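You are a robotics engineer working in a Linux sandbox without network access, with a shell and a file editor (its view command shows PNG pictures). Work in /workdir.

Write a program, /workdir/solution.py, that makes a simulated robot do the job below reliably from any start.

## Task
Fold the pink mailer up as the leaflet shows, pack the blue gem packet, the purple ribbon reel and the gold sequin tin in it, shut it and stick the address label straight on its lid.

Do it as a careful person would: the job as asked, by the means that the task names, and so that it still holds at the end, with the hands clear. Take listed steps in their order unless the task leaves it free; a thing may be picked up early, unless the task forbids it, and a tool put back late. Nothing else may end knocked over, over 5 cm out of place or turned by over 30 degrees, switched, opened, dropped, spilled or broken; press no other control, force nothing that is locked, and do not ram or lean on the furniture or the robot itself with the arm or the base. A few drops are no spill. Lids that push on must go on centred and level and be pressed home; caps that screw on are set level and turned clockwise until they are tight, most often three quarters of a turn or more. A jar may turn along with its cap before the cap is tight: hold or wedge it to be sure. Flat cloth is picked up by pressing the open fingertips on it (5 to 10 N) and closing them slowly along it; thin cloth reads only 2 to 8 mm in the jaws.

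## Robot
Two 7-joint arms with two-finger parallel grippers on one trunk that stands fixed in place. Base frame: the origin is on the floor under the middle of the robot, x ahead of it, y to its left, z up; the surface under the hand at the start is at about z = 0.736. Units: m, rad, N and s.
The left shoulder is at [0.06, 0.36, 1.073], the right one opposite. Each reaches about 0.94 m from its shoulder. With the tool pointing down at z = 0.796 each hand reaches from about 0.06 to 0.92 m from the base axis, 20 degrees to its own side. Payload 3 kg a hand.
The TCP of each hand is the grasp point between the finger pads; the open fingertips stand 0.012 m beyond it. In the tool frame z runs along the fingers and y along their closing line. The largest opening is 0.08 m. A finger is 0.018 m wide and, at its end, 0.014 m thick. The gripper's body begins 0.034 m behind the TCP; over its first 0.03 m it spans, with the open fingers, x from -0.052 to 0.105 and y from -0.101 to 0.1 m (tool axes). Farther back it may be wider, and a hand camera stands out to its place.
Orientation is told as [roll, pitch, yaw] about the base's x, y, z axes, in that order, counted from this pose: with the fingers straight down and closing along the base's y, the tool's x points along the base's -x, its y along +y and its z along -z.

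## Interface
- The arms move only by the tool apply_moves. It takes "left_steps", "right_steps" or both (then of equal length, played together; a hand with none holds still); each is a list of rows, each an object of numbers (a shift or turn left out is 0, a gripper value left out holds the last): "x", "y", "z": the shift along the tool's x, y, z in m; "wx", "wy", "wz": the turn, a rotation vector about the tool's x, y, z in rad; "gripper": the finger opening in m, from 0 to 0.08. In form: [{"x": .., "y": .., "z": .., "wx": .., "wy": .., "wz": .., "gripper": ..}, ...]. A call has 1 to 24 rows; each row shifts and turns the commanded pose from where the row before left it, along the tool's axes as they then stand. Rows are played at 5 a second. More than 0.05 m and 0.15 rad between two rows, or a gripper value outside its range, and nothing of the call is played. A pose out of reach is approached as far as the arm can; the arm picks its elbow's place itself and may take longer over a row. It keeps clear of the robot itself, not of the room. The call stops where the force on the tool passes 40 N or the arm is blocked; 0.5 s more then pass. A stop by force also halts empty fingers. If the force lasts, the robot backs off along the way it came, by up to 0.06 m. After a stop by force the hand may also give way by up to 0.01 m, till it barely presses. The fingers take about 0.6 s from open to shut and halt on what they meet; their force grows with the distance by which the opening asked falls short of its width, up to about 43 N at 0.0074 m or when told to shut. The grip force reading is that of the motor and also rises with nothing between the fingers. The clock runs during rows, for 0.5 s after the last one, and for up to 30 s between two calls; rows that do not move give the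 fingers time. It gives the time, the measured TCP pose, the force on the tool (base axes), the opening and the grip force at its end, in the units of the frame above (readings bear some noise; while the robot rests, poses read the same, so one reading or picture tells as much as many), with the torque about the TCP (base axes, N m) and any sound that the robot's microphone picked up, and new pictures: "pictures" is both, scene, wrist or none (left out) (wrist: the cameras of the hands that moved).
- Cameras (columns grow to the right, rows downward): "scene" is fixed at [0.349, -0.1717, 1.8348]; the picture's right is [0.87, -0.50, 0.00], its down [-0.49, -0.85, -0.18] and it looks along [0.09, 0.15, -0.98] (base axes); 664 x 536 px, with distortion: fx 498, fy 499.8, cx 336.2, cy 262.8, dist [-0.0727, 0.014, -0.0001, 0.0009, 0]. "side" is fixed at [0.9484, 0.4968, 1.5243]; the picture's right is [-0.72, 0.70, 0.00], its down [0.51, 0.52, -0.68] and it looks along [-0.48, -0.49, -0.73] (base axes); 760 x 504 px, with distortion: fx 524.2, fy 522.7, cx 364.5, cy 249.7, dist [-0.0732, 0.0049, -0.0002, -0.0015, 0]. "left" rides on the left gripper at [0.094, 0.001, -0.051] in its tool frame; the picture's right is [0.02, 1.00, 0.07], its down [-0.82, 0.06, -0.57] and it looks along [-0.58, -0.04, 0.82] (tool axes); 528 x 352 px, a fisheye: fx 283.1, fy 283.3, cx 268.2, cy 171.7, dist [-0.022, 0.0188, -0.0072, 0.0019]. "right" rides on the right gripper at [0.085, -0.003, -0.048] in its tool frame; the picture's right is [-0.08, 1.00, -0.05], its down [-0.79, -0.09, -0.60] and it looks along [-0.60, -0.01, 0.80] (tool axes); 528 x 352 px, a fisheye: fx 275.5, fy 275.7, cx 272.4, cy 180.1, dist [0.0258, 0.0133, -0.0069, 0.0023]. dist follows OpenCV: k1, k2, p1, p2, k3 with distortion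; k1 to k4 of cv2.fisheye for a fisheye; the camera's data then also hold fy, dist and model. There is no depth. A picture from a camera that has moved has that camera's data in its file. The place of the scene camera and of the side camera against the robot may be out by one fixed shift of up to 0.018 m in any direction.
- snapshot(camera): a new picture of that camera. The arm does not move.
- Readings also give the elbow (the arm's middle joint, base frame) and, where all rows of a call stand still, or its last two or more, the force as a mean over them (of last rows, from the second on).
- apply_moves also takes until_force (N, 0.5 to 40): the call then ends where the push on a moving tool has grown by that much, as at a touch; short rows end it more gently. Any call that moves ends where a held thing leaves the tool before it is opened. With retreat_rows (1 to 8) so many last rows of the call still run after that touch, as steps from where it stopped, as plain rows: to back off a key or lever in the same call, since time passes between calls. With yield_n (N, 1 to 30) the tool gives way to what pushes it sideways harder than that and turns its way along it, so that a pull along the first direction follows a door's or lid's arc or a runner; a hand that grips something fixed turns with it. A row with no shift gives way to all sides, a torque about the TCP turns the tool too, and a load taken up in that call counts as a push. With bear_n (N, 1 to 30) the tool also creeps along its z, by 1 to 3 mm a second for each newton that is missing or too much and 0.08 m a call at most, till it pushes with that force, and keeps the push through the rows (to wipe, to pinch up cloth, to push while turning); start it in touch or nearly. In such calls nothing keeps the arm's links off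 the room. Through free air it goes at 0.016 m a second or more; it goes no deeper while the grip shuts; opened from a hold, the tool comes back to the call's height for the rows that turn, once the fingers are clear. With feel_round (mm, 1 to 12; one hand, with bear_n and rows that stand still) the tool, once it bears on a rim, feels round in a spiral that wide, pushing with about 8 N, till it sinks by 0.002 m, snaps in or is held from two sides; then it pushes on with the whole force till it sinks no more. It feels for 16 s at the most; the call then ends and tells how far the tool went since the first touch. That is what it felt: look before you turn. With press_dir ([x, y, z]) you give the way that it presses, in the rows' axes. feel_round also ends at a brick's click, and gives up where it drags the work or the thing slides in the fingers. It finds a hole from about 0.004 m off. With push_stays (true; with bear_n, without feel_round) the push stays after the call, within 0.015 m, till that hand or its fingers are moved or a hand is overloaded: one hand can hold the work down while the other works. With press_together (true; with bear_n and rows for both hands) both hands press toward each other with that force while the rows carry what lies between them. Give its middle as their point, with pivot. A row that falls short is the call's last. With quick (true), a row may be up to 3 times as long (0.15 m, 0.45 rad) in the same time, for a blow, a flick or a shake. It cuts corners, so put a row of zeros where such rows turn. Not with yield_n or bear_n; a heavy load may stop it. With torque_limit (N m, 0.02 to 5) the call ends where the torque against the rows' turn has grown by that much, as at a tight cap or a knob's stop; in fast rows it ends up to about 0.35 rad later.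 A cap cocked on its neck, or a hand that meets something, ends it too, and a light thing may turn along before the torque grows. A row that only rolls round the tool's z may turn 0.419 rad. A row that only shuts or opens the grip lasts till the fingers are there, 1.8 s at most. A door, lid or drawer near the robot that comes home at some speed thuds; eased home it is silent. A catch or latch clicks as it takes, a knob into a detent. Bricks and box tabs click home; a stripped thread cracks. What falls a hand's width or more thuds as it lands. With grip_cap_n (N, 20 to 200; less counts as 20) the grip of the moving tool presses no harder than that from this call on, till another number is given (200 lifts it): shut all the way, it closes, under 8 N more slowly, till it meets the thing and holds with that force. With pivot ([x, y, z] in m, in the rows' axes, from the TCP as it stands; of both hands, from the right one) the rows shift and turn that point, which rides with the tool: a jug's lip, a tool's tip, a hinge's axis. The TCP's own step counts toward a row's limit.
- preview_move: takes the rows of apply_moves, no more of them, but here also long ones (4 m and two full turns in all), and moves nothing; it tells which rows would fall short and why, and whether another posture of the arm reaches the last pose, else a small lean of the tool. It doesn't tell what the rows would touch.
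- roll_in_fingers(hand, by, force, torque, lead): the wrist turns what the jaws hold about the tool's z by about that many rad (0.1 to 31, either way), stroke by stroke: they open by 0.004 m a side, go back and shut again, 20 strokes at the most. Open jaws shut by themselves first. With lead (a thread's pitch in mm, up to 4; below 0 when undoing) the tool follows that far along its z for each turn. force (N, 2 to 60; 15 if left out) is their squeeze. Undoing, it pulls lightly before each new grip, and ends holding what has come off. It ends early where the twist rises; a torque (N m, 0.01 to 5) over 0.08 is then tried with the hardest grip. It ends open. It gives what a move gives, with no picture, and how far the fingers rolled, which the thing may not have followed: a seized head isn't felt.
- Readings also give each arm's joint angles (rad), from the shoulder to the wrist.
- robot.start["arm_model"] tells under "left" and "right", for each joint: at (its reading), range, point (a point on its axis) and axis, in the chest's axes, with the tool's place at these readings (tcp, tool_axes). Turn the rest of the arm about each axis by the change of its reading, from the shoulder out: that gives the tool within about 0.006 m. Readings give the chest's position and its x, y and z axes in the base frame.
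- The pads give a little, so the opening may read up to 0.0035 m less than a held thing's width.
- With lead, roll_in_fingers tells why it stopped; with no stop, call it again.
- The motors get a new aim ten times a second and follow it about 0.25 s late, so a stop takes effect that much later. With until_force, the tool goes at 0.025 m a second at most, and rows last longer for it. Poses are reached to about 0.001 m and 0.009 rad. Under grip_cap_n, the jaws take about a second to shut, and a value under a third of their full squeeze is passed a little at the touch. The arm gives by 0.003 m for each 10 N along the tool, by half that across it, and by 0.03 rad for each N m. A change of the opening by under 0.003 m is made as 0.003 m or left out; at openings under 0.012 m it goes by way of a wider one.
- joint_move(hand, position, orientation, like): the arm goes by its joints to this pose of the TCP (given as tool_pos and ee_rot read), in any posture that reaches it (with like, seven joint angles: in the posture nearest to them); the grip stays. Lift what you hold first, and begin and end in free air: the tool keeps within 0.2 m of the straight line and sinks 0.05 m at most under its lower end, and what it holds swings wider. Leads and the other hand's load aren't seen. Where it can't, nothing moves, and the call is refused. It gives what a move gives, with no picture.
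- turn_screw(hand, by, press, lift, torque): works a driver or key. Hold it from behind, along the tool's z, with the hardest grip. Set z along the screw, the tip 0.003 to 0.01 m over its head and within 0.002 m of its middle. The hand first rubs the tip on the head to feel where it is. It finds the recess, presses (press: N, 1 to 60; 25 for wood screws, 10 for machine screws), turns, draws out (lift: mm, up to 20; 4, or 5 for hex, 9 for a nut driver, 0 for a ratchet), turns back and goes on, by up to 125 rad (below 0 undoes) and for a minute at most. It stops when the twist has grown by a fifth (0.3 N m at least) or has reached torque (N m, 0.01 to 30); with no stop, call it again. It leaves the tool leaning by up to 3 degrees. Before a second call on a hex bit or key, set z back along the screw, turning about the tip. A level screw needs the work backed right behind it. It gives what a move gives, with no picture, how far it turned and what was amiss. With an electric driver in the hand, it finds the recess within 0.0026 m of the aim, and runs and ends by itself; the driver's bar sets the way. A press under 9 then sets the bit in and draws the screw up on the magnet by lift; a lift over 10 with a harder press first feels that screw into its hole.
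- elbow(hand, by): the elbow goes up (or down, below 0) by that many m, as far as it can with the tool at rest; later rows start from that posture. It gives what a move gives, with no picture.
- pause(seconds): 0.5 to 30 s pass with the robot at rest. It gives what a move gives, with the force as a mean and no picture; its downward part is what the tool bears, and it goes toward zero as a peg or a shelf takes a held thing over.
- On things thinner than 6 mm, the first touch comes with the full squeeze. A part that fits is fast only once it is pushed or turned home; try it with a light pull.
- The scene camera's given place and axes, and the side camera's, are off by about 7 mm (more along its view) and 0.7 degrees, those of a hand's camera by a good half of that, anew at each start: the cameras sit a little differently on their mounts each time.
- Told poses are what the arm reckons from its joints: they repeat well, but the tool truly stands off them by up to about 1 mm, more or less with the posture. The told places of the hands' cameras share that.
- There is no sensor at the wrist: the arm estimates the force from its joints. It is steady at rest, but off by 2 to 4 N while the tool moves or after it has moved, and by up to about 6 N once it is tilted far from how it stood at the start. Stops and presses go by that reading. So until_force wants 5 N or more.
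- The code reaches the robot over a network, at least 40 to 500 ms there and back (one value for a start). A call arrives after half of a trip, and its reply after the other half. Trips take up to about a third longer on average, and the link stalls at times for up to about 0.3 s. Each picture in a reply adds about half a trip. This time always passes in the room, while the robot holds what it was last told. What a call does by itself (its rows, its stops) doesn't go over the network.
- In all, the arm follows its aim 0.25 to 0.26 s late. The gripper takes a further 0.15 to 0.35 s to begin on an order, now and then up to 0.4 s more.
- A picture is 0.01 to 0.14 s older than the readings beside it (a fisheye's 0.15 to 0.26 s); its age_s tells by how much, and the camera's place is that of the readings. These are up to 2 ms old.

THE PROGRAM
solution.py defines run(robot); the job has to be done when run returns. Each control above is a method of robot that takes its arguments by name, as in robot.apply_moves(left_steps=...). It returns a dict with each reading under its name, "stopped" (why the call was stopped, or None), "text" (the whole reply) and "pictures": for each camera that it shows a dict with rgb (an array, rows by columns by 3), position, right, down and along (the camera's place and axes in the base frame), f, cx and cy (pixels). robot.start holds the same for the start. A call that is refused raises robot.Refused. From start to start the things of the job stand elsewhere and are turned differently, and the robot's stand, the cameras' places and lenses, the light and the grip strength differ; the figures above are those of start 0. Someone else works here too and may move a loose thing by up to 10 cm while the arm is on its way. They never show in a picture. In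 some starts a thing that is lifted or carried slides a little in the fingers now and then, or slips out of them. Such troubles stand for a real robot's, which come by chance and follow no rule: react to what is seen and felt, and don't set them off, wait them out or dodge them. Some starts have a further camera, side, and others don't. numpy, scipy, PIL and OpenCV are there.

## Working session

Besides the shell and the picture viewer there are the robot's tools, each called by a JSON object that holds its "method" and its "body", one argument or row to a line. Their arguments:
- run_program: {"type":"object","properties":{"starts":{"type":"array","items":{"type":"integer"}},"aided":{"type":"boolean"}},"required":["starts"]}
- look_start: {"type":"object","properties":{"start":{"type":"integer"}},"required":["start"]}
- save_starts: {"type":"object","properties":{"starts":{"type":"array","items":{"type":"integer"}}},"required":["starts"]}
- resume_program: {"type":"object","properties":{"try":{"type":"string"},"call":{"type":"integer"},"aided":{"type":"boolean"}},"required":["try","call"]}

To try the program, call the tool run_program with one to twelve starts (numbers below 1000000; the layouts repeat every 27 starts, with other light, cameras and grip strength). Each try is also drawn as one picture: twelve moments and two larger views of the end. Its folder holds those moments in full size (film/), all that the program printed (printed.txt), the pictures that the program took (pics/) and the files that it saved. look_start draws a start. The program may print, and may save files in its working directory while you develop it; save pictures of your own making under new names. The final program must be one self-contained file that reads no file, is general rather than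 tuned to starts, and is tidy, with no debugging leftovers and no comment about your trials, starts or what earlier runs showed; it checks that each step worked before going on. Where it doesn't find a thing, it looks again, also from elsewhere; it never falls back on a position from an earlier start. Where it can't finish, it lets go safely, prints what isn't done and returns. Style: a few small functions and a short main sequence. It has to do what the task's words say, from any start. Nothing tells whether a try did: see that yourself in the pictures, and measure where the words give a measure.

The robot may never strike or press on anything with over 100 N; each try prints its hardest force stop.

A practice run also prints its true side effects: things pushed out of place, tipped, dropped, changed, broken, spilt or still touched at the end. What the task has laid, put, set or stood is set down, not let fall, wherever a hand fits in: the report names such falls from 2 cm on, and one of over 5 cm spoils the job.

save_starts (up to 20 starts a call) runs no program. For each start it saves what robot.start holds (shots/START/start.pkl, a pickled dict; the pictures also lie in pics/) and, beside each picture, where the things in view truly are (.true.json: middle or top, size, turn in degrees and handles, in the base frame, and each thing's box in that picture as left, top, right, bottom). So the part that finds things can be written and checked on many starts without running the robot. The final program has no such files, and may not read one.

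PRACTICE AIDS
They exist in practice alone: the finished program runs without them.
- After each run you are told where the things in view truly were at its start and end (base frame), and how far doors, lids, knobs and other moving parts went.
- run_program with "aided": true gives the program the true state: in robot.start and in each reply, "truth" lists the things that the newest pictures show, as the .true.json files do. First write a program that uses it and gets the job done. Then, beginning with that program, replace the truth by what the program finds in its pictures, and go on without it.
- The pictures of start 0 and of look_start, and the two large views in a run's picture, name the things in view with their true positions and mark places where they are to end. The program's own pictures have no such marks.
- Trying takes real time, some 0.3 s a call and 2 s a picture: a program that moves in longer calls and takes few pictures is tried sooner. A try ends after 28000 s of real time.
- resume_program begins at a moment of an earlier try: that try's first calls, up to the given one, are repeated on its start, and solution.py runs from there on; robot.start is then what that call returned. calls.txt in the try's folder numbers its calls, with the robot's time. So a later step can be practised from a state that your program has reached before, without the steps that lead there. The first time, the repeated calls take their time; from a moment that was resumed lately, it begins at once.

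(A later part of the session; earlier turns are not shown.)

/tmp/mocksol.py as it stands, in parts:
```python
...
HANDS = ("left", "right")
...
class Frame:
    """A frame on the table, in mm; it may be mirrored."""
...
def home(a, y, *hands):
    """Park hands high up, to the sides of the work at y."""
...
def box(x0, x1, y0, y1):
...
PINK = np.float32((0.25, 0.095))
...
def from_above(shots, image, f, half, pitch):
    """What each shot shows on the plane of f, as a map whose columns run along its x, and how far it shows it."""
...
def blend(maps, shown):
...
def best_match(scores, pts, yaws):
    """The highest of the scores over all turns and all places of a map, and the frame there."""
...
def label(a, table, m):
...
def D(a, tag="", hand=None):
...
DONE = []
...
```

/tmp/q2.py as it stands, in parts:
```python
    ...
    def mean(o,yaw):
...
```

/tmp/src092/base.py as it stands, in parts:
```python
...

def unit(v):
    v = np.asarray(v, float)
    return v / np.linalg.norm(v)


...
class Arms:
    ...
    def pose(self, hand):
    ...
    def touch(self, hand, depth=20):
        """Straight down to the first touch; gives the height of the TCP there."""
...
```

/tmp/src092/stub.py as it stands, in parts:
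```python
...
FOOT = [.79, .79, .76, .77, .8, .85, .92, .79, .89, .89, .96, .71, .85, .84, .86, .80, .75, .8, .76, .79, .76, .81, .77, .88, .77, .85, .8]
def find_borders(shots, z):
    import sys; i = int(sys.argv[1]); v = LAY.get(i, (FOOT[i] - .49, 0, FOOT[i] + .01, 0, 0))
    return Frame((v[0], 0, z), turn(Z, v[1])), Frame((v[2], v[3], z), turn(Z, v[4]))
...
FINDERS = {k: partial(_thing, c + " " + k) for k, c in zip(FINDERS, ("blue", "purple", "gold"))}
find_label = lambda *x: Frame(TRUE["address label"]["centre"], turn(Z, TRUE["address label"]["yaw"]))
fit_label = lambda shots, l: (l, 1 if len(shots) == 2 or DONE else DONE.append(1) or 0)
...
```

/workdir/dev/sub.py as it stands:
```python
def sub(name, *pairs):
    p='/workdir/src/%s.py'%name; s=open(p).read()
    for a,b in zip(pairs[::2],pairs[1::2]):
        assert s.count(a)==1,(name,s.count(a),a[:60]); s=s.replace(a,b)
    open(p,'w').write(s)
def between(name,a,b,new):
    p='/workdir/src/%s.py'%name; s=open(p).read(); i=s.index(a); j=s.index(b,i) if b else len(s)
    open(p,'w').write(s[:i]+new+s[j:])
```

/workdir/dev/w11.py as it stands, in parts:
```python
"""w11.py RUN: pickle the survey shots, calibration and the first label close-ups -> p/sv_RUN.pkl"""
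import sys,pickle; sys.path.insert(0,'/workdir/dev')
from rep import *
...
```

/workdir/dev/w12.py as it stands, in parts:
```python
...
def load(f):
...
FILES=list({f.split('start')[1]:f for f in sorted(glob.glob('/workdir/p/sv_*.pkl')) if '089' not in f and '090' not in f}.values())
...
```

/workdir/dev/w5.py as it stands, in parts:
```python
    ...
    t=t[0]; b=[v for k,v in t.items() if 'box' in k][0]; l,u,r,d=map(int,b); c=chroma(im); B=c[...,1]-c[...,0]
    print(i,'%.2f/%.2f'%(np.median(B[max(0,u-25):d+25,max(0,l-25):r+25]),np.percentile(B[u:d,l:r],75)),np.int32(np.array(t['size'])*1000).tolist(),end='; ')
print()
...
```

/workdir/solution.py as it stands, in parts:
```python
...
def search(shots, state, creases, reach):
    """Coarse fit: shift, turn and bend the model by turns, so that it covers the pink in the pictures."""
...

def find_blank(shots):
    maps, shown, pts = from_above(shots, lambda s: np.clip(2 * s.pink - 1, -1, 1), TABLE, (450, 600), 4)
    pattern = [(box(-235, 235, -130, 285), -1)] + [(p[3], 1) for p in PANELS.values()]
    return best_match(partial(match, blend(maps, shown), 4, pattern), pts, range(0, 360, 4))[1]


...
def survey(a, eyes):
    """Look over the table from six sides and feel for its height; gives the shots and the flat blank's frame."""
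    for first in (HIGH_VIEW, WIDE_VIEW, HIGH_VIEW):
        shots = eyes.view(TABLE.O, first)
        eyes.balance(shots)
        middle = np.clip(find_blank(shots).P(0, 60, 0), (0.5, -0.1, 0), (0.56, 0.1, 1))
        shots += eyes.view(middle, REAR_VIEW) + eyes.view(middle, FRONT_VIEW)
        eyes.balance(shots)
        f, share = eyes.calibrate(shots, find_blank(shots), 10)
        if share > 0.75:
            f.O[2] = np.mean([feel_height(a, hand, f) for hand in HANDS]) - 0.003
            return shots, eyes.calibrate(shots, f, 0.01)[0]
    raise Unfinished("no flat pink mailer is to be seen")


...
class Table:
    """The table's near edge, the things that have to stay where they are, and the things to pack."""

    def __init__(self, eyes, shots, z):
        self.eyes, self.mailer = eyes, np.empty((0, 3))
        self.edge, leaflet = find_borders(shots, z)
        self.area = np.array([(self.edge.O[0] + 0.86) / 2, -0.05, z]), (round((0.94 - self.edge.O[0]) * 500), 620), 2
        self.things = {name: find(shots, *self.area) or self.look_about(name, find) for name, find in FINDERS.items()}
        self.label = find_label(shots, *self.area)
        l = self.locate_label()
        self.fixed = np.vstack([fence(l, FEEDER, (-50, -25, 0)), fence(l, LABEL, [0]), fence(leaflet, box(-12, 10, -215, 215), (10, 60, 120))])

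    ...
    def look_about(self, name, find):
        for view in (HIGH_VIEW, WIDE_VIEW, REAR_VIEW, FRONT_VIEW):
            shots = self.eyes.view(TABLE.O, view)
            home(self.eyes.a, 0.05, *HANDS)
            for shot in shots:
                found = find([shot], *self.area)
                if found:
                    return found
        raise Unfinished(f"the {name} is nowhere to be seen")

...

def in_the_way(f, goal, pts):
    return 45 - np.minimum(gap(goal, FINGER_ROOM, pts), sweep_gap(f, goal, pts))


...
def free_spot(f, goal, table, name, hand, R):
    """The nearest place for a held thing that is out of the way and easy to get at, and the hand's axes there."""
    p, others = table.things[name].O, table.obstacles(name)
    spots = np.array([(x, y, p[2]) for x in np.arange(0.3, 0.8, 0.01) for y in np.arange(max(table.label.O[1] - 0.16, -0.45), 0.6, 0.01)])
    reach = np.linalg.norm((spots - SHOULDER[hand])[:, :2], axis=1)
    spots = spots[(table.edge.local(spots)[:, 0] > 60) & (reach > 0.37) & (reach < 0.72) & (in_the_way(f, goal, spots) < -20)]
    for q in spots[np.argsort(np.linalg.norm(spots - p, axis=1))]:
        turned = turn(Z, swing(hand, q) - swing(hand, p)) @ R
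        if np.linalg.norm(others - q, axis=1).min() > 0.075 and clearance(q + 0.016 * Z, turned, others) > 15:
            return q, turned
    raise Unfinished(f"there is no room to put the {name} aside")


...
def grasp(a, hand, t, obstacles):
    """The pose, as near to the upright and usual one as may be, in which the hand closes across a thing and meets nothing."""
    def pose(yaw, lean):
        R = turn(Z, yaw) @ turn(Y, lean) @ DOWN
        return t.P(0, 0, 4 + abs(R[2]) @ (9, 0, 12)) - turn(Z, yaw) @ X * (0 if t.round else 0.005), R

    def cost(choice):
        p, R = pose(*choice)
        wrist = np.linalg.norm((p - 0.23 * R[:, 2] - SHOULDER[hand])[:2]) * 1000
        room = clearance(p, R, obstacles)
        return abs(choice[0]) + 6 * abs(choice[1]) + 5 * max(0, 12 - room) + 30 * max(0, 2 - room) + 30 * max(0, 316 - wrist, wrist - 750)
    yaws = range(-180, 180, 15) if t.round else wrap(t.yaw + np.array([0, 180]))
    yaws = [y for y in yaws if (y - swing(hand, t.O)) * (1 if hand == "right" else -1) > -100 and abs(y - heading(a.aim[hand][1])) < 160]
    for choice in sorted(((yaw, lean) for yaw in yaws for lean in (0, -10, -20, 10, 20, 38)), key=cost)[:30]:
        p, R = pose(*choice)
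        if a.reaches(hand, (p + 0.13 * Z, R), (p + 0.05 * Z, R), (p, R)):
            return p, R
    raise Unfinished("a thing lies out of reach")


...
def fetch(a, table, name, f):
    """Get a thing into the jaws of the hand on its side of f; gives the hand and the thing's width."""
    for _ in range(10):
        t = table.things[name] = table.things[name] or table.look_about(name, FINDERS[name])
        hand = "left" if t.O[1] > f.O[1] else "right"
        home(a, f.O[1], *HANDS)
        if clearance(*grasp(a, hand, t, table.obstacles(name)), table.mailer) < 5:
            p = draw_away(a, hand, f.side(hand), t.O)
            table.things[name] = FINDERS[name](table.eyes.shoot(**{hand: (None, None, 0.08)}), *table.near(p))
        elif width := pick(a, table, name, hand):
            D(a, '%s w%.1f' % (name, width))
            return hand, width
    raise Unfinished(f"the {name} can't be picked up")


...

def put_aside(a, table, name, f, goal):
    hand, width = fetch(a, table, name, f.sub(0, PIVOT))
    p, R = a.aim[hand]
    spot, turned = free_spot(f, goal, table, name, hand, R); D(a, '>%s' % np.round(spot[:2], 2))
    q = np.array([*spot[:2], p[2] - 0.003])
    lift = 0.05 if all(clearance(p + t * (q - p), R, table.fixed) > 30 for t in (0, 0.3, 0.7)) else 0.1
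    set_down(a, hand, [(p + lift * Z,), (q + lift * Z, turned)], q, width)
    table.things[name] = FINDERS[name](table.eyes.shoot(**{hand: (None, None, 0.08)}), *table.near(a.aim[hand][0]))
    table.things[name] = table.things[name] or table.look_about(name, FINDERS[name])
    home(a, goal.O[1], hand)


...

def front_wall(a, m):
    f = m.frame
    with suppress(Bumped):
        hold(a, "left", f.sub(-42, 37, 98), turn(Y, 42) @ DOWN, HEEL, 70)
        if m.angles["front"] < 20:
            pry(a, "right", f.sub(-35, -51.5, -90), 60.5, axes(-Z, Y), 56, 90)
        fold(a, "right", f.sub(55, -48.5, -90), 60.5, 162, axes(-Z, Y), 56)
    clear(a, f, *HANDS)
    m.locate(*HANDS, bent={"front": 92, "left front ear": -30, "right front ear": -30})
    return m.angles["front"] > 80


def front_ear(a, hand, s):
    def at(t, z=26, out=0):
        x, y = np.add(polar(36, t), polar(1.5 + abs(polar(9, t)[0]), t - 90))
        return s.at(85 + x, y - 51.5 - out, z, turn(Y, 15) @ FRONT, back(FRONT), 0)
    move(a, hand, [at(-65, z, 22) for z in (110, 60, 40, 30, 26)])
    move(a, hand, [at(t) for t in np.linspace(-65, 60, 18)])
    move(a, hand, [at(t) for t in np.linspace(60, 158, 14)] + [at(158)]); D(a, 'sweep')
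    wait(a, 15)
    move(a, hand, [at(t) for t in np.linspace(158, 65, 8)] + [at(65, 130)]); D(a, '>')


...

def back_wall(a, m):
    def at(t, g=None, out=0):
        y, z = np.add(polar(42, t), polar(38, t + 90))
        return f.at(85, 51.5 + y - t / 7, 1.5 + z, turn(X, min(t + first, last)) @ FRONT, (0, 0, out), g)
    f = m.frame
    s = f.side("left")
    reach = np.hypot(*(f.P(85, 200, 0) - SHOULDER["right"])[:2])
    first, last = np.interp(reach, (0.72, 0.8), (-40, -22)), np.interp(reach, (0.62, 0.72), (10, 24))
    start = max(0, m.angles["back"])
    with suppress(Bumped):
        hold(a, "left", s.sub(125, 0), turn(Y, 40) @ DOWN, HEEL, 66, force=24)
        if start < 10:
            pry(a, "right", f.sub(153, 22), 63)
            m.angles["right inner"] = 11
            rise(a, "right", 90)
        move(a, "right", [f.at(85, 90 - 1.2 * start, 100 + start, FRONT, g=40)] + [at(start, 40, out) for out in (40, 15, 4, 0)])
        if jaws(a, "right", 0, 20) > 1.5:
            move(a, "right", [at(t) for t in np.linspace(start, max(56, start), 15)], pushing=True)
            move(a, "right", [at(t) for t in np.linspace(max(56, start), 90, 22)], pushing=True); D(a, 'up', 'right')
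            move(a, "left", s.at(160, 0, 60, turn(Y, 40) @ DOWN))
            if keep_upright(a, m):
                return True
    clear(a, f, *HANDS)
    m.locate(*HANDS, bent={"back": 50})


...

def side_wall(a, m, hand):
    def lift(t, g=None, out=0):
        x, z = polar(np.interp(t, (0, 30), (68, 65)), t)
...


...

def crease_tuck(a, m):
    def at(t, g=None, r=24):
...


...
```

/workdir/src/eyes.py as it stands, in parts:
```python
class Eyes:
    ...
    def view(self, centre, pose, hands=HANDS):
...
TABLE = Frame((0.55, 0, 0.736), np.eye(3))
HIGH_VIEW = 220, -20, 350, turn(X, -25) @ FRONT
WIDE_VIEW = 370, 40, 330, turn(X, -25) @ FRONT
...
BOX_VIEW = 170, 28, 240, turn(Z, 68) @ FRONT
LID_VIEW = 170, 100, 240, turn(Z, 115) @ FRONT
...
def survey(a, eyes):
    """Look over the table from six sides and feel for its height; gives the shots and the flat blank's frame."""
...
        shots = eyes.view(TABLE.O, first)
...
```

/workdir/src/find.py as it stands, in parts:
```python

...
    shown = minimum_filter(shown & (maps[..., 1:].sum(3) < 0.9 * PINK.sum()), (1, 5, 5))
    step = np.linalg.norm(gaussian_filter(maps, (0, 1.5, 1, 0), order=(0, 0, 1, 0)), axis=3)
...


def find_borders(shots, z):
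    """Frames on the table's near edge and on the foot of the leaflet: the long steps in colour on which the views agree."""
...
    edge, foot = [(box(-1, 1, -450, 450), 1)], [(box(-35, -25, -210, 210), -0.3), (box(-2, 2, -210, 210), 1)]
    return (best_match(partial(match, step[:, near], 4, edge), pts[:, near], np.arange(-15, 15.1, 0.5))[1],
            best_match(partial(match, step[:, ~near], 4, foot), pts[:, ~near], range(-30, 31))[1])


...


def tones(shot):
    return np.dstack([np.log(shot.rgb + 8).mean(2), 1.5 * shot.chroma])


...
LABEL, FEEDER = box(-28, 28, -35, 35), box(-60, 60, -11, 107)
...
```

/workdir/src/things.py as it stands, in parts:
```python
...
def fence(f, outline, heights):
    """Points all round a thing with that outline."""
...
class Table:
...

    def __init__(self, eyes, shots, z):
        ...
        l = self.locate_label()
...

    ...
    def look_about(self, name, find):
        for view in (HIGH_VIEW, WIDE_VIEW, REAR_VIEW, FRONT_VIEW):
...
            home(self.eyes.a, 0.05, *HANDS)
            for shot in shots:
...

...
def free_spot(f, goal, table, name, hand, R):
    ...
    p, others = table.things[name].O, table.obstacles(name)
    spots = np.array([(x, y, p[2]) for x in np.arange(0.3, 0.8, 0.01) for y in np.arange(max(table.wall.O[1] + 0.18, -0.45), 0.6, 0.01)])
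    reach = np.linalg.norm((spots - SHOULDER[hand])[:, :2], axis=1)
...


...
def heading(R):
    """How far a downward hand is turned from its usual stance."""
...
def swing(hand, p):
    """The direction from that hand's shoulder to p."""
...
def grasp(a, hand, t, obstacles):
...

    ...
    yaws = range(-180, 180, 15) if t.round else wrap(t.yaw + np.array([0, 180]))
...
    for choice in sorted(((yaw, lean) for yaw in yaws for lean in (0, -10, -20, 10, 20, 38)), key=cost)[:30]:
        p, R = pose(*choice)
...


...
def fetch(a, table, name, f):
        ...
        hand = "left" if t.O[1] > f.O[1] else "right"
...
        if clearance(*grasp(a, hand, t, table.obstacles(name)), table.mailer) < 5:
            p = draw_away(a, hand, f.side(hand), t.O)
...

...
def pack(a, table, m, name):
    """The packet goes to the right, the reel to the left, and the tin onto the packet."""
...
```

```bash
cd /workdir && diff -rq src /tmp/src092; cat > /tmp/ed.py <<'E'
import sys; sys.path.insert(0,'/workdir/dev')
from sub import *
between('find','def find_borders(','def tones','''def steps(shots, f, half):
    """A map of the steps in colour along the x axis of f, outside the card."""
    maps, shown, pts = from_above(shots, tones, f, half, 4)
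    shown = minimum_filter(shown & (maps[..., 1:].sum(3) < 0.9 * PINK.sum()), (1, 5, 5))
    step = np.linalg.norm(gaussian_filter(maps, (0, 1.5, 1, 0), order=(0, 0, 1, 0)), axis=3)
    return np.log(np.clip(step / 0.03, 0.5, 5)), shown, pts


def find_borders(shots, z):
    """Frames on the table's near edge and on the foot of the leaflet: the long steps in colour on which the views agree."""
    step, shown, pts = steps(shots, Frame((0.64, 0, z), np.eye(3)), (420, 600))
    step, near = blend(step, shown), pts[0, :, 0] < 0.62
    edge, foot = [(box(-1, 1, -450, 450), 1)], [(box(-35, -25, -210, 210), -0.3), (box(-2, 2, -210, 210), 1)]
    return (best_match(partial(match, step[:, near], 4, edge), pts[:, near], np.arange(-15, 15.1, 0.5))[1],
            best_match(partial(match, step[:, ~near], 4, foot), pts[:, ~near], range(-30, 31))[1])


def find_wall(shots, edge):
    """A frame on the foot of the wall at the table's right end, which is square to the near edge."""
    step, shown, pts = steps(shots, edge.sub(250, -650 - 1000 * edge.O[1], -90), (250, 250))
    return Frame(pts[len(pts) // 2, blend(step - step.min(), shown).mean(0).argmax()], edge.M)


''')
sub('things','''    """The table's near edge, the things that have to stay where they are, and the things to pack."""''',
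'''    """The table's borders, the things that have to stay where they are, and the things to pack."""''',
'''        self.area = np.array([(self.edge.O[0] + 0.86) / 2, -0.05, z]), (round((0.94 - self.edge.O[0]) * 500), 620), 2
''','''        self.wall = find_wall(shots, self.edge); D(a, 'wall%.3f' % self.wall.O[1])
        self.area = np.array([(self.edge.O[0] + 0.88) / 2, -0.03, z]), (round((0.96 - self.edge.O[0]) * 500), 660), 2
'''.replace("; D(a, 'wall%.3f' % self.wall.O[1])",""),
'''        self.fixed = np.vstack([fence(l, FEEDER, (-50, -25, 0)), fence(l, LABEL, [0]), fence(leaflet, box(-12, 10, -215, 215), (10, 60, 120))])''',
'''        self.fixed = np.vstack([fence(l, FEEDER, (-50, -25, 0)), fence(l, LABEL, [0]), fence(leaflet, box(-12, 10, -215, 215), (10, 60, 120)),
                                fence(self.wall, box(-350, 350, -20, 10), (10, 80, 150, 220))])''',
'''            shots = self.eyes.view(TABLE.O, view)
''','''            shots = self.eyes.view(TABLE.O + max(0, self.wall.O[1] + 0.56) * Y, view)
''',
'np.arange(max(table.label.O[1] - 0.16, -0.45), 0.6, 0.01)','np.arange(max(table.wall.O[1] + 0.18, -0.45), 0.6, 0.01)',
'''    yaws = [y for y in yaws if (y - swing(hand, t.O)) * (1 if hand == "right" else -1) > -100 and abs(y - heading(a.aim[hand][1])) < 160]
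''','''    now, side = heading(a.aim[hand][1]), 1 if hand == "right" else -1
    yaws = [y for y in yaws if abs(y - now) < (160 if (y - swing(hand, t.O)) * side > -100 else 20)]
''',
'''        home(a, f.O[1], *HANDS)
''','''        home(a, max(f.O[1], table.wall.O[1] + 0.52), *HANDS)
''')
sub('eyes','for first in (HIGH_VIEW, WIDE_VIEW, HIGH_VIEW):','for first in (HIGH_VIEW, BOX_VIEW, LID_VIEW):')
E
python3 /tmp/ed.py; cat src/stub.py; cat > /tmp/q6.py <<'E'
import sys; sys.path.insert(0,'/workdir/dev')
from w12 import *
for f in sorted(FILES,key=lambda f:int(f.split('start')[1][:-4])%27)[int(sys.argv[1])::2]:
    r,S,more=load(f); n=int(f.split('start')[1][:-4]); z=r['z']; T=r['true']
    edge,leaf=find_borders(S,z); w=find_wall(S,edge)
    step, shown, pts = steps(S, edge.sub(250, -650 - 1000 * edge.O[1], -90), (250, 250)); prof=blend(step - step.min(), shown).mean(0); i=prof.argmax(); p2=prof.copy(); p2[max(0,i-8):i+9]=-9
    area = np.array([(edge.O[0] + 0.88) / 2, -0.03, z]), (round((0.96 - edge.O[0]) * 500), 660), 2
    out=[]
    for k,find in [*FINDERS.items(),('address label',find_label)]:
        t=find(S,*area); tr=[v for q,v in T.items() if q.endswith(k)][0]; out.append('%.0f'%(np.linalg.norm(t.O[:2]-tr['centre'][:2])*1000) if t else 'None')
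    print('%2d'%(n%27),n,w.O[:2].round(3),'%.2f/%.2f'%(prof[i],p2.max()),*out)
E
(OMP_NUM_THREADS=1 python3 /tmp/q6.py 0 & OMP_NUM_THREADS=1 python3 /tmp/q6.py 1; wait) | sort -n | paste - - 
```

```text
# Truth stubs for the mock.
def survey(a, eyes):
    TRUE.update({t["name"]: t for t in a.robot.truth}); t = TRUE["pink mailer"]
    f = Frame(t["centre"][:2] + [a.robot.z], turn(Z, t["yaw"]))
    eyes.view(TABLE.O, HIGH_VIEW); eyes.view(TABLE.O, WIDE_VIEW)
    middle = np.clip(f.P(0, 60, 0), (0.5, -0.1, 0), (0.56, 0.1, 1))
    eyes.view(middle, REAR_VIEW) + eyes.view(middle, FRONT_VIEW)
    for h in HANDS: feel_height(a, h, f)
    return [], f
Shot = lambda *x: None
search = lambda shots, state, *x: state
fit = lambda shots, state, *x: ((state[0], dict(state[1], back=88 if state[1]["back"] > 80 else state[1]["back"])), 1)
Mailer.locate = _locate
# edge x at y=0 and its yaw; leaflet x, y, yaw
LAY = {15: (.305, 7, .824, .108, 7), 10: (.43, 6, .956, .128, -4), 13: (.38, 0, .832, -.012, 3), 2: (.34, -4, .804, -.288, -19), 26: (.288, -4, .796, -.208, -8), 7: (.38, -2, .844, -.032, 16),
       8: (.39, 2, .888, -.204, -5), 9: (.383, 5, .904, -.084, 9), 16: (.268, -6, .756, -.168, 1), 23: (.393, 2, .888, -.028, -4), 25: (.444, -6, .896, -.24, -16), 6: (.404, -5, .928, -.044, -1)}
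FOOT = [.79, .79, .76, .77, .8, .85, .92, .79, .89, .89, .96, .71, .85, .84, .86, .80, .75, .8, .76, .79, .76, .81, .77, .88, .77, .85, .8]
def find_borders(shots, z):
    import sys; i = int(sys.argv[1]); v = LAY.get(i, (FOOT[i] - .49, 0, FOOT[i] + .01, 0, 0))
    return Frame((v[0], 0, z), turn(Z, v[1])), Frame((v[2], v[3], z), turn(Z, v[4]))
def _thing(name, shots, centre, half, pitch):
    t = TRUE[name]
    return Thing(np.array([*t["centre"][:2], centre[2]]) if pitch == 2 else centre, t["yaw"] if np.linalg.norm(centre[:2] - t["centre"][:2]) < .01 or pitch == 2 else 0, 2, "gem" not in name)
FINDERS = {k: partial(_thing, c + " " + k) for k, c in zip(FINDERS, ("blue", "purple", "gold"))}
find_label = lambda *x: Frame(TRUE["address label"]["centre"], turn(Z, TRUE["address label"]["yaw"]))
fit_label = lambda shots, l: (l, 1 if len(shots) == 2 or DONE else DONE.append(1) or 0)
DONE = []
_lock = lock
def lock(a, hand, s):
    rise(a, OTHER[hand], 30); return True
 0 0 [ 0.552 -0.576] 1.44/0.68 2 3 2 2	 0 54 [ 0.56  -0.578] 1.33/0.63 1 2 2 6
 1 28 [ 0.52  -0.616] 1.34/0.46 2 2 1 4	 1 55 [ 0.519 -0.624] 1.47/0.44 1 2 2 4
 2 2 [ 0.548 -0.718] 1.42/0.66 0 1 1 0	 2 56 [ 0.548 -0.722] 1.06/0.69 1 1 1 4
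 3 30 [ 0.516 -0.558] 1.59/0.41 1 1 3 8	 4 31 [ 0.5   -0.619] 1.08/0.33 2 1 3 8
 5 32 [ 0.671 -0.549] 1.03/0.38 1 1 2 6	 5 59 [ 0.671 -0.549] 0.81/0.40 1 1 1 2
 6 33 [ 0.605 -0.596] 1.25/0.58 1 1 1 5	 6 60 [ 0.604 -0.604] 0.99/0.52 0 1 2 5
 7 61 [ 0.612 -0.585] 1.30/0.45 1 1 1 4	 8 62 [ 0.66  -0.645] 0.95/0.59 0 2 2 4
 9 63 [ 0.68  -0.571] 1.14/0.42 2 1 0 2	 9 90 [ 0.687 -0.568] 1.29/0.45 1 1 0 2
10 10 [ 0.738 -0.554] 0.76/0.48 1 1 1 6	10 64 [ 0.738 -0.55 ] 0.92/0.42 0 1 1 2
11 11 [ 0.531 -0.664] 1.83/0.63 1 0 1 9	11 65 [ 0.527 -0.668] 1.22/0.65 2 3 3 1
12 39 [ 0.717 -0.587] 0.62/0.15 1 1 3 19	13 13 [ 0.638 -0.638] 1.00/0.54 0 2 2 4
13 67 [ 0.637 -0.642] 0.90/0.64 2 1 2 2	14 41 [ 0.618 -0.668] 1.30/0.57 2 1 2 7
15 42 [ 0.624 -0.584] 1.01/0.39 2 2 1 22	16 70 [ 0.458 -0.657] 1.30/0.60 None 0 2 3
17 44 [ 0.525 -0.592] 1.36/0.33 2 1 2 7	18 45 [ 0.584 -0.628] 1.17/0.49 2 2 2 6
19 46 [ 0.544 -0.604] 1.53/0.47 1 1 3 9	20 47 [ 0.609 -0.551] 1.25/0.39 0 2 1 4
21 48 [ 0.665 -0.482] 1.51/0.25 1 0 0 6	22 49 [ 0.558 -0.633] 1.71/0.50 2 1 0 7
23 104 [ 0.66  -0.517] 1.18/0.37 2 1 1 4	23 23 [ 0.658 -0.517] 0.93/0.26 0 1 1 6
23 50 [ 0.66  -0.517] 1.20/0.36 1 1 1 9	23 77 [ 0.66  -0.521] 0.78/0.23 2 1 1 0
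24 51 [ 0.534 -0.696] 1.23/0.52 1 2 2 3	24 78 [ 0.534 -0.692] 1.45/0.59 1 0 2 3
25 79 [ 0.634 -0.696] 1.16/0.75 1 2 1 2	26 53 [ 0.493 -0.692] 1.23/0.67 1 1 4 9
26 80 [ 0.494 -0.684] 1.26/0.73 2 1 2 4	
```

```bash
cd /workdir; python3 - <<'E'
import sys; sys.path.insert(0,'/workdir/dev')
from sub import *
sub('stub','def _thing(','''WALL = [.577,.618,.72,.558,.619,.549,.6,.585,.645,.57,.552,.666,.587,.64,.668,.584,.657,.592,.628,.604,.551,.482,.633,.518,.694,.696,.688]
def find_wall(shots, edge):
    import sys
    return Frame((.6, -WALL[int(sys.argv[1])], edge.O[2]), edge.M)
def _thing(''','fit_label = lambda shots, l: (l, 1 if len(shots) == 2 or DONE else DONE.append(1) or 0)','import sys\nfit_label = lambda shots, l: (l, sys._getframe(1).f_code.co_name != "take_label")')
E
./mk stub && (seq 0 26 | OMP_NUM_THREADS=1 BRIEF=1 xargs -P2 -n1 python3 dev/mock.py 2>&1 | grep -iE "not done|short|error|Traceback" | cut -c1-250); ls v | head -30; python3 - <<'E'
import cv2
im=cv2.imread('/workdir/runs/091_start63/film/11_195s.png'); print(im.shape)
h,w=im.shape[:2]; c=im[int(.01*h):int(.32*h),int(.41*w):int(.82*w)]
cv2.imwrite('/workdir/v/a.png',cv2.resize(c,None,fx=1100/c.shape[1],fy=1100/c.shape[1],interpolation=cv2.INTER_CUBIC))
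E
```

```text
goal[0.42 0.06] >[0.63 0.31] >[0.43 0.39] drag-21+43 ['11'] [('room', -0.51)] room: 0.06l4; ears l: 0.04l4; wing r: 0.05l4; shut: 0.07l4 SHORT29@474;
a.png
b.png
edge.pkl
m0.png
m1.png
m2.png
(400, 640, 3)
```

View /workdir/v/a.png

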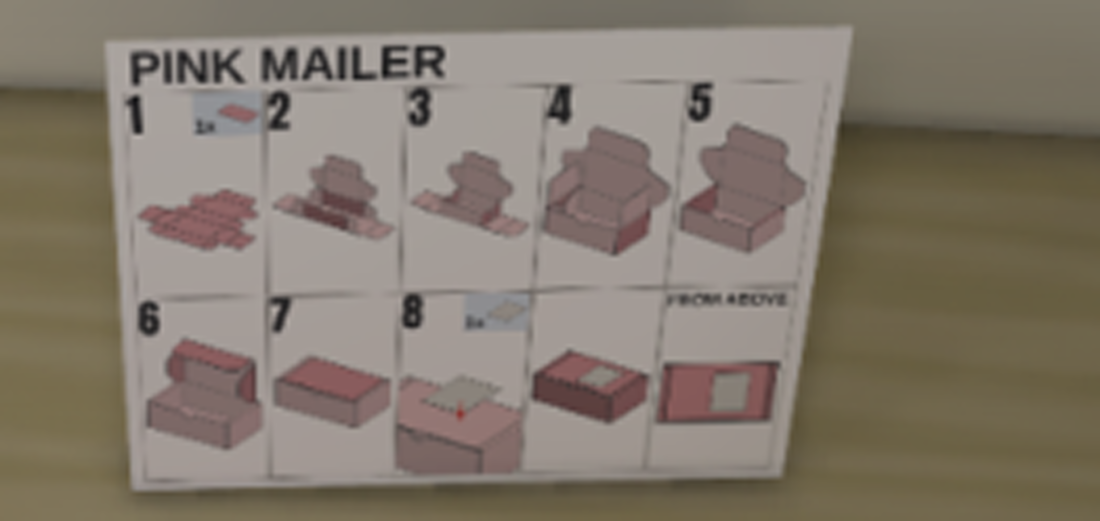

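```bash
cd /workdir && cat > /tmp/ed.py <<'E'
import sys,re; sys.path.insert(0,'/workdir/dev')
from sub import *
def doc(name,head,text):
    s=open('/workdir/src/%s.py'%name).read(); m=re.search(r'^( *)def %s\(.*\):\n'%head,s,re.M)
    if not s[m.end():].lstrip().startswith('"""'): open('/workdir/src/%s.py'%name,'w').write(s[:m.end()]+m[1]+'    """%s"""\n'%text+s[m.end():])
def top(name,text):
    p='/workdir/src/%s.py'%name; s=open(p).read()
    if '# ----' not in s: open(p,'w').write('\n\n# ---- %s ----\n\n'%text+s.lstrip('\n'))
s=open('/workdir/src/base.py').read()
if not s.startswith('"""'):
    open('/workdir/src/base.py','w').write('''"""Folds the pink mailer, packs the packet, the reel and the tin, shuts the lid and sticks the address label on it.

Everything is found with the hands' cameras and by touch. Places in a Frame are in mm and angles in degrees; the
mailer's frame lies under the middle of its base, with x to its right wall and y to its lid.
"""
'''+s)
    sub('base','def unit(v):','# ---- Geometry and motion ----\n\ndef unit(v):')
top('see','Seeing the mailer'); top('eyes','The first look over the table'); top('find','Finding the other things')
top('things','Making room and packing'); top('fold','Folding, shutting and labelling'); top('main','The job')
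doc('base','move','One hand follows a way, in steps of that many mm; gives the reason for a stop, or None.')
doc('base','jaws','Set the opening in mm; gives the opening reached.')
doc('base','play','One call of apply_moves; while pushing, the aim is meant to differ from the measured pose.')
doc('fold','front_wall','The left hand holds the base down while the right one overbends the front wall.')
doc('fold','front_ear','Sweep an ear of the standing front wall inwards with one fingertip.')
doc('fold','ears',"Fold both ears on that hand's side, while the other hand holds the lid down.")
doc('fold','back_wall','Raise the back wall, and the lid with it, by its right ear.')
doc('fold','side_wall','Crease the inner half of a side wall, then pinch it and raise the outer half by it.')
doc('fold','anchor','Hold the box down by the top of a locked side wall.')
doc('fold','wing','Sweep a wing of the standing lid inwards.')
doc('fold','crease_tuck','Pinch the tuck flap and bend it forwards.')
doc('things','put_aside',"Move a thing out of the blank's way.")
doc('things','look_about','Search the table from several sides.')
doc('things','in_the_way','By how many mm each point is too near to the dragging or the folding.')
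doc('eyes','find_blank',"The frame in which the flat blank's shape covers the pink best.")
E
python3 /tmp/ed.py && ./mk final && wc solution.py && grep -nE "\bD\(|\bS\(|print|TRUE|truth|open\(" solution.py; python3 -m pyflakes solution.py 2>&1 | head; python3 - <<'E'
import ast,re,collections
s=open('/workdir/solution.py').read(); t=ast.parse(s)
names=[n.name for n in ast.walk(t) if isinstance(n,(ast.FunctionDef,ast.ClassDef))]+[x.id for n in t.body if isinstance(n,ast.Assign) for g in n.targets for x in ast.walk(g) if isinstance(x,ast.Name)]+[a.asname or a.name for n in t.body if isinstance(n,(ast.Import,ast.ImportFrom)) for a in n.names]
print('unused',[n for n in names if len(re.findall(r'\b%s\b'%n,s))<2], 'dups',[n for n,c in collections.Counter(n.name for n in t.body if isinstance(n,(ast.FunctionDef,ast.ClassDef))).items() if c>1], max(map(len,s.split('\n'))))
for f in ast.walk(t):
    if isinstance(f,ast.FunctionDef):
        used={x.id for x in ast.walk(f) if isinstance(x,ast.Name) and isinstance(x.ctx,ast.Load)}
        u=[a.arg for a in f.args.args if a.arg not in used and a.arg!='self']+[x.id for x in ast.walk(f) if isinstance(x,ast.Name) and isinstance(x.ctx,ast.Store) and x.id not in used and x.id!='_']
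        if u: print(f.name,u)
E
./mk stub && (echo 2 13 21 | tr ' ' '\n' | OMP_NUM_THREADS=1 BRIEF=1 xargs -P2 -n1 python3 dev/mock.py 2>&1 | cut -c1-200); grep -n "#" solution.py; rm -rf /tmp/src093; cp -r src /tmp/src093
```

```text
 1379  9033 64130 solution.py
1377:        print(f"Not done: {', '.join(jobs)}; {trouble}.")
python3.13: No module named pyflakes
unused [] dups [] 152
shut ['table']
goal[0.53  0.045] >[0.71 0.3 ] >[0.51 0.38] drag-19-3 ['13'] [('survey', -0.52), ('room', -0.52), ('rib', -0.57)]
goal[0.5   0.045] >[0.56 0.38] >[0.68 0.33] drag49+21 drag-67+88 ['2'] [('survey', -0.66), ('room', -0.63), ('rib', -0.66), ('label', -0.57)]
goal[0.5  0.09] >[0.5  0.42] >[0.41 0.49] drag-6+76 drag-67+88 ['21'] []
23:# ---- Geometry and motion ----
267:# ---- Seeing the mailer ----
502:# ---- The first look over the table ----
588:# ---- Finding the other things ----
694:# ---- Making room and packing ----
696:# Rectangles about the mailer (half width, front, back) that its card, the fingers and the hands' bodies pass over.
700:# The open fingers, the body and the camera of a hand, as boxes in tool axes.
976:# ---- Folding, shutting and labelling ----
1305:# ---- The job ----
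```

{"method": "run_program", "body": {
  "starts": [83,94,102,111,139,169,197,228,257,286,314,349]
}}

```text
start 83: the program ran to its end; ended at 1317 s after 597 calls; force stops 1, the hardest at 40 N; side effects: none; picture: runs/093_start83/film.png
truly, at the start (base frame, m): pink mailer middle [0.506, -0.231, 0.746], turned 161.0 degrees; blue gem packet middle [0.562, 0.224, 0.752], turned 79.0 degrees; pink mailer inside top [0.505, -0.235, 0.747], turned 161.0 degrees; purple ribbon reel middle [0.425, -0.556, 0.752], turned 132.0 degrees; gold sequin tin middle [0.519, 0.124, 0.753], turned 39.0 degrees; address label middle [0.528, -0.514, 0.819], turned -91.0 degrees; pink mailer tuck flap middle [0.429, -0.458, 0.746], turned to -0.0 degrees (shut 90.0, open 0.0); pink mailer lid middle [0.454, -0.385, 0.746], turned to -0.0 degrees (shut 90.0, open 0.0); pink mailer right front ear middle [0.43, -0.12, 0.746], turned to -0.0 degrees (shut 90.0, open 0.0); pink mailer right lid wing middle [0.36, -0.353, 0.746], turned to 0.0 degrees (shut 90.0, open 0.0); label feeder middle [0.576, -0.515, 0.782], turned -91.0 degrees; pink mailer left lid wing middle [0.548, -0.417, 0.746], turned to 0.0 degrees (shut 90.0, open 0.0); pink mailer back wall middle [0.48, -0.309, 0.746], turned to -0.0 degrees (shut 90.0, open 0.0); pink mailer front wall middle [0.532, -0.154, 0.746], turned to 0.0 degrees (shut 90.0, open 0.0); pink mailer right back ear middle [0.378, -0.273, 0.746], turned to 0.0 degrees (shut 90.0, open 0.0); pink mailer left back ear middle [0.582, -0.342, 0.746], turned to 0.0 degrees (shut 90.0, open 0.0)
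truly, at the end (base frame, m): pink mailer middle [0.505, 0.052, 0.746], turned -95.0 degrees; blue gem packet middle [0.506, 0.02, 0.755], turned 175.0 degrees; pink mailer inside top [0.509, 0.052, 0.747], turned -95.0 degrees; gold sequin tin middle [0.499, 0.03, 0.771], turned 59.0 degrees; address label middle [0.503, 0.033, 0.806], turned -96.0 degrees; pink mailer left wall top middle [0.512, 0.137, 0.807], turned to 89.8 degrees (shut 90.0, open 0.0); pink mailer right wall top middle [0.498, -0.033, 0.807], turned to 88.3 degrees (shut 90.0, open 0.0); label feeder middle [0.576, -0.515, 0.782], turned -91.0 degrees; pink mailer left outer wall middle [0.513, 0.141, 0.776], turned to 89.5 degrees (shut 90.0, open 0.0); pink mailer left front ear middle [0.483, 0.139, 0.775], turned to 89.4 degrees (shut 90.0, open 0.0); pink mailer left inner wall middle [0.512, 0.133, 0.777], turned to 89.6 degrees (shut 90.0, open 0.0); pink mailer left lid wing middle [0.513, 0.127, 0.782], turned to 93.9 degrees (shut 90.0, open 0.0); pink mailer right outer wall middle [0.498, -0.036, 0.776], turned to 89.5 degrees (shut 90.0, open 0.0); pink mailer left back ear middle [0.541, 0.135, 0.774], turned to 89.5 degrees (shut 90.0, open 0.0); pink mailer right back ear middle [0.527, -0.035, 0.774], turned to 89.5 degrees (shut 90.0, open 0.0); pink mailer right lid wing middle [0.501, -0.024, 0.782], turned to 91.9 degrees (shut 90.0, open 0.0)
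truly, parts that move: pink mailer tuck flap turns from 90 (shut) to 0 (open) degrees: -0 at the start, -0 to 114.8 on the way, 88.1 at the end; pink mailer lid turns from 90 (shut) to 0 (open) degrees: -0 at the start, -17.3 to 91.5 on the way, 91.5 at the end; pink mailer right front ear turns from 90 (shut) to 0 (open) degrees: -0 at the start, -52.8 to 153.3 on the way, 89.4 at the end; pink mailer right lid wing turns from 90 (shut) to 0 (open) degrees: 0 at the start, -1.4 to 154.4 on the way, 91.9 at the end; pink mailer left lid wing turns from 90 (shut) to 0 (open) degrees: 0 at the start, 0 to 157.8 on the way, 93.9 at the end; pink mailer back wall turns from 90 (shut) to 0 (open) degrees: -0 at the start, -0 to 91.2 on the way, 91.1 at the end; pink mailer front wall turns from 90 (shut) to 0 (open) degrees: 0 at the start, 0 to 153.2 on the way, 89.3 at the end; pink mailer right back ear turns from 90 (shut) to 0 (open) degrees: 0 at the start, 0 to 148.9 on the way, 89.5 at the end

start 94: the program ran to its end; ended at 1183 s after 559 calls; force stops 0; side effects: none; picture: runs/093_start94/film.png
truly, at the start (base frame, m): pink mailer middle [0.514, -0.091, 0.748], turned -87.0 degrees; blue gem packet middle [0.514, 0.184, 0.754], turned -101.0 degrees; pink mailer inside top [0.518, -0.091, 0.749], turned -87.0 degrees; purple ribbon reel middle [0.51, -0.469, 0.754], turned -68.0 degrees; gold sequin tin middle [0.624, 0.22, 0.754], turned -119.0 degrees; address label middle [0.628, -0.412, 0.822], turned -116.0 degrees; pink mailer left wall top middle [0.507, 0.062, 0.748], turned to -0.0 degrees (shut 90.0, open 0.0); pink mailer left inner wall middle [0.505, 0.095, 0.748], turned to -0.0 degrees (shut 90.0, open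 0.0); pink mailer left outer wall middle [0.508, 0.028, 0.748], turned to -0.0 degrees (shut 90.0, open 0.0); pink mailer left front ear middle [0.428, 0.013, 0.748], turned to -0.0 degrees (shut 90.0, open 0.0); pink mailer left back ear middle [0.589, 0.02, 0.748], turned to 0.0 degrees (shut 90.0, open 0.0); pink mailer right inner wall middle [0.522, -0.276, 0.748], turned to -0.0 degrees (shut 90.0, open 0.0); pink mailer right wall top middle [0.521, -0.243, 0.748], turned to -0.0 degrees (shut 90.0, open 0.0); pink mailer right front ear middle [0.438, -0.202, 0.748], turned to -0.0 degrees (shut 90.0, open 0.0); pink mailer right outer wall middle [0.519, -0.21, 0.748], turned to -0.0 degrees (shut 90.0, open 0.0); pink mailer front wall middle [0.432, -0.094, 0.748], turned to 0.0 degrees (shut 90.0, open 0.0)
truly, at the end (base frame, m): pink mailer middle [0.548, 0.036, 0.748], turned -91.0 degrees; blue gem packet middle [0.551, 0.003, 0.757], turned 0.0 degrees; pink mailer inside top [0.552, 0.036, 0.749], turned -91.0 degrees; purple ribbon reel middle [0.545, 0.065, 0.757], turned -69.0 degrees; gold sequin tin middle [0.544, 0.013, 0.772], turned -113.0 degrees; address label middle [0.549, 0.018, 0.808], turned -91.0 degrees; pink mailer right wall top middle [0.546, -0.049, 0.809], turned to 88.5 degrees (shut 90.0, open 0.0); label feeder middle [0.671, -0.434, 0.784], turned -116.0 degrees; pink mailer right outer wall middle [0.546, -0.052, 0.779], turned to 89.5 degrees (shut 90.0, open 0.0); pink mailer left wall top middle [0.549, 0.121, 0.809], turned to 89.9 degrees (shut 90.0, open 0.0); pink mailer right front ear middle [0.517, -0.049, 0.777], turned to 89.4 degrees (shut 90.0, open 0.0); pink mailer right lid wing middle [0.548, -0.041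, 0.784], turned to 90.9 degrees (shut 90.0, open 0.0); pink mailer right inner wall middle [0.546, -0.045, 0.779], turned to 90.8 degrees (shut 90.0, open 0.0); pink mailer right back ear middle [0.575, -0.049, 0.777], turned to 89.5 degrees (shut 90.0, open 0.0); pink mailer left outer wall middle [0.549, 0.125, 0.779], turned to 89.5 degrees (shut 90.0, open 0.0); pink mailer left front ear middle [0.52, 0.122, 0.777], turned to 89.4 degrees (shut 90.0, open 0.0)
truly, parts that move: pink mailer left wall top turns from 90 (shut) to 0 (open) degrees: -0 at the start, -2.2 to 91.7 on the way, 89.9 at the end; pink mailer left inner wall turns from 90 (shut) to 0 (open) degrees: -0 at the start, -0 to 141 on the way, 89.5 at the end; pink mailer left outer wall turns from 90 (shut) to 0 (open) degrees: -0 at the start, -0 to 90.5 on the way, 89.5 at the end; pink mailer left front ear turns from 90 (shut) to 0 (open) degrees: -0 at the start, -63.3 to 150.7 on the way, 89.4 at the end; pink mailer left back ear turns from 90 (shut) to 0 (open) degrees: 0 at the start, 0 to 149.5 on the way, 89.5 at the end; pink mailer right inner wall turns from 90 (shut) to 0 (open) degrees: -0 at the start, -0 to 140.1 on the way, 90.8 at the end; pink mailer right wall top turns from 90 (shut) to 0 (open) degrees: -0 at the start, -2.3 to 90.3 on the way, 88.5 at the end; pink mailer right front ear turns from 90 (shut) to 0 (open) degrees: -0 at the start, -63.3 to 151.9 on the way, 89.4 at the end

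start 102: the program ran to its end; ended at 1294 s after 607 calls; force stops 1, the hardest at 40 N; side effects: none; picture: runs/093_start102/film.png
truly, at the start (base frame, m): pink mailer middle [0.549, 0.064, 0.75], turned 106.0 degrees; blue gem packet middle [0.482, -0.23, 0.757], turned -44.0 degrees; pink mailer inside top [0.545, 0.063, 0.752], turned 106.0 degrees; purple ribbon reel middle [0.394, 0.18, 0.757], turned 57.0 degrees; gold sequin tin middle [0.502, 0.332, 0.756], turned -12.0 degrees; address label middle [0.686, -0.238, 0.824], turned -74.0 degrees; pink mailer right inner wall middle [0.497, 0.242, 0.75], turned to -0.0 degrees (shut 90.0, open 0.0); pink mailer right front ear middle [0.596, 0.189, 0.75], turned to -0.0 degrees (shut 90.0, open 0.0); pink mailer right wall top middle [0.506, 0.21, 0.75], turned to -0.0 degrees (shut 90.0, open 0.0); pink mailer right outer wall middle [0.516, 0.178, 0.75], turned to -0.0 degrees (shut 90.0, open 0.0); pink mailer left lid wing middle [0.421, -0.077, 0.75], turned to 0.0 degrees (shut 90.0, open 0.0); pink mailer left back ear middle [0.502, -0.062, 0.75], turned to 0.0 degrees (shut 90.0, open 0.0); pink mailer left inner wall middle [0.602, -0.115, 0.75], turned to -0.0 degrees (shut 90.0, open 0.0); pink mailer left wall top middle [0.592, -0.083, 0.75], turned to -0.0 degrees (shut 90.0, open 0.0); pink mailer left outer wall middle [0.583, -0.051, 0.75], turned to -0.0 degrees (shut 90.0, open 0.0); pink mailer front wall middle [0.628, 0.087, 0.75], turned to 0.0 degrees (shut 90.0, open 0.0)
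truly, at the end (base frame, m): pink mailer middle [0.479, 0.11, 0.75], turned -93.0 degrees; blue gem packet middle [0.479, 0.078, 0.76], turned -1.0 degrees; pink mailer inside top [0.483, 0.11, 0.752], turned -93.0 degrees; purple ribbon reel middle [0.476, 0.139, 0.76], turned 104.0 degrees; gold sequin tin middle [0.476, 0.088, 0.776], turned 0.0 degrees; address label middle [0.478, 0.09, 0.811], turned -94.0 degrees; pink mailer left wall top middle [0.484, 0.195, 0.811], turned to 89.9 degrees (shut 90.0, open 0.0); pink mailer left outer wall middle [0.484, 0.198, 0.781], turned to 89.5 degrees (shut 90.0, open 0.0); pink mailer left back ear middle [0.512, 0.193, 0.779], turned to 89.5 degrees (shut 90.0, open 0.0); pink mailer left lid wing middle [0.484, 0.185, 0.787], turned to 94.6 degrees (shut 90.0, open 0.0); pink mailer left inner wall middle [0.483, 0.191, 0.782], turned to 89.4 degrees (shut 90.0, open 0.0); pink mailer left front ear middle [0.454, 0.197, 0.78], turned to 89.4 degrees (shut 90.0, open 0.0); label feeder middle [0.732, -0.225, 0.786], turned -74.0 degrees; pink mailer lid middle [0.479, 0.11, 0.809], turned to 91.5 degrees (shut 90.0, open 0.0); pink mailer back wall middle [0.53, 0.107, 0.781], turned to 91.1 degrees (shut 90.0, open 0.0); pink mailer right wall top middle [0.474, 0.025, 0.811], turned to 88.0 degrees (shut 90.0, open 0.0)
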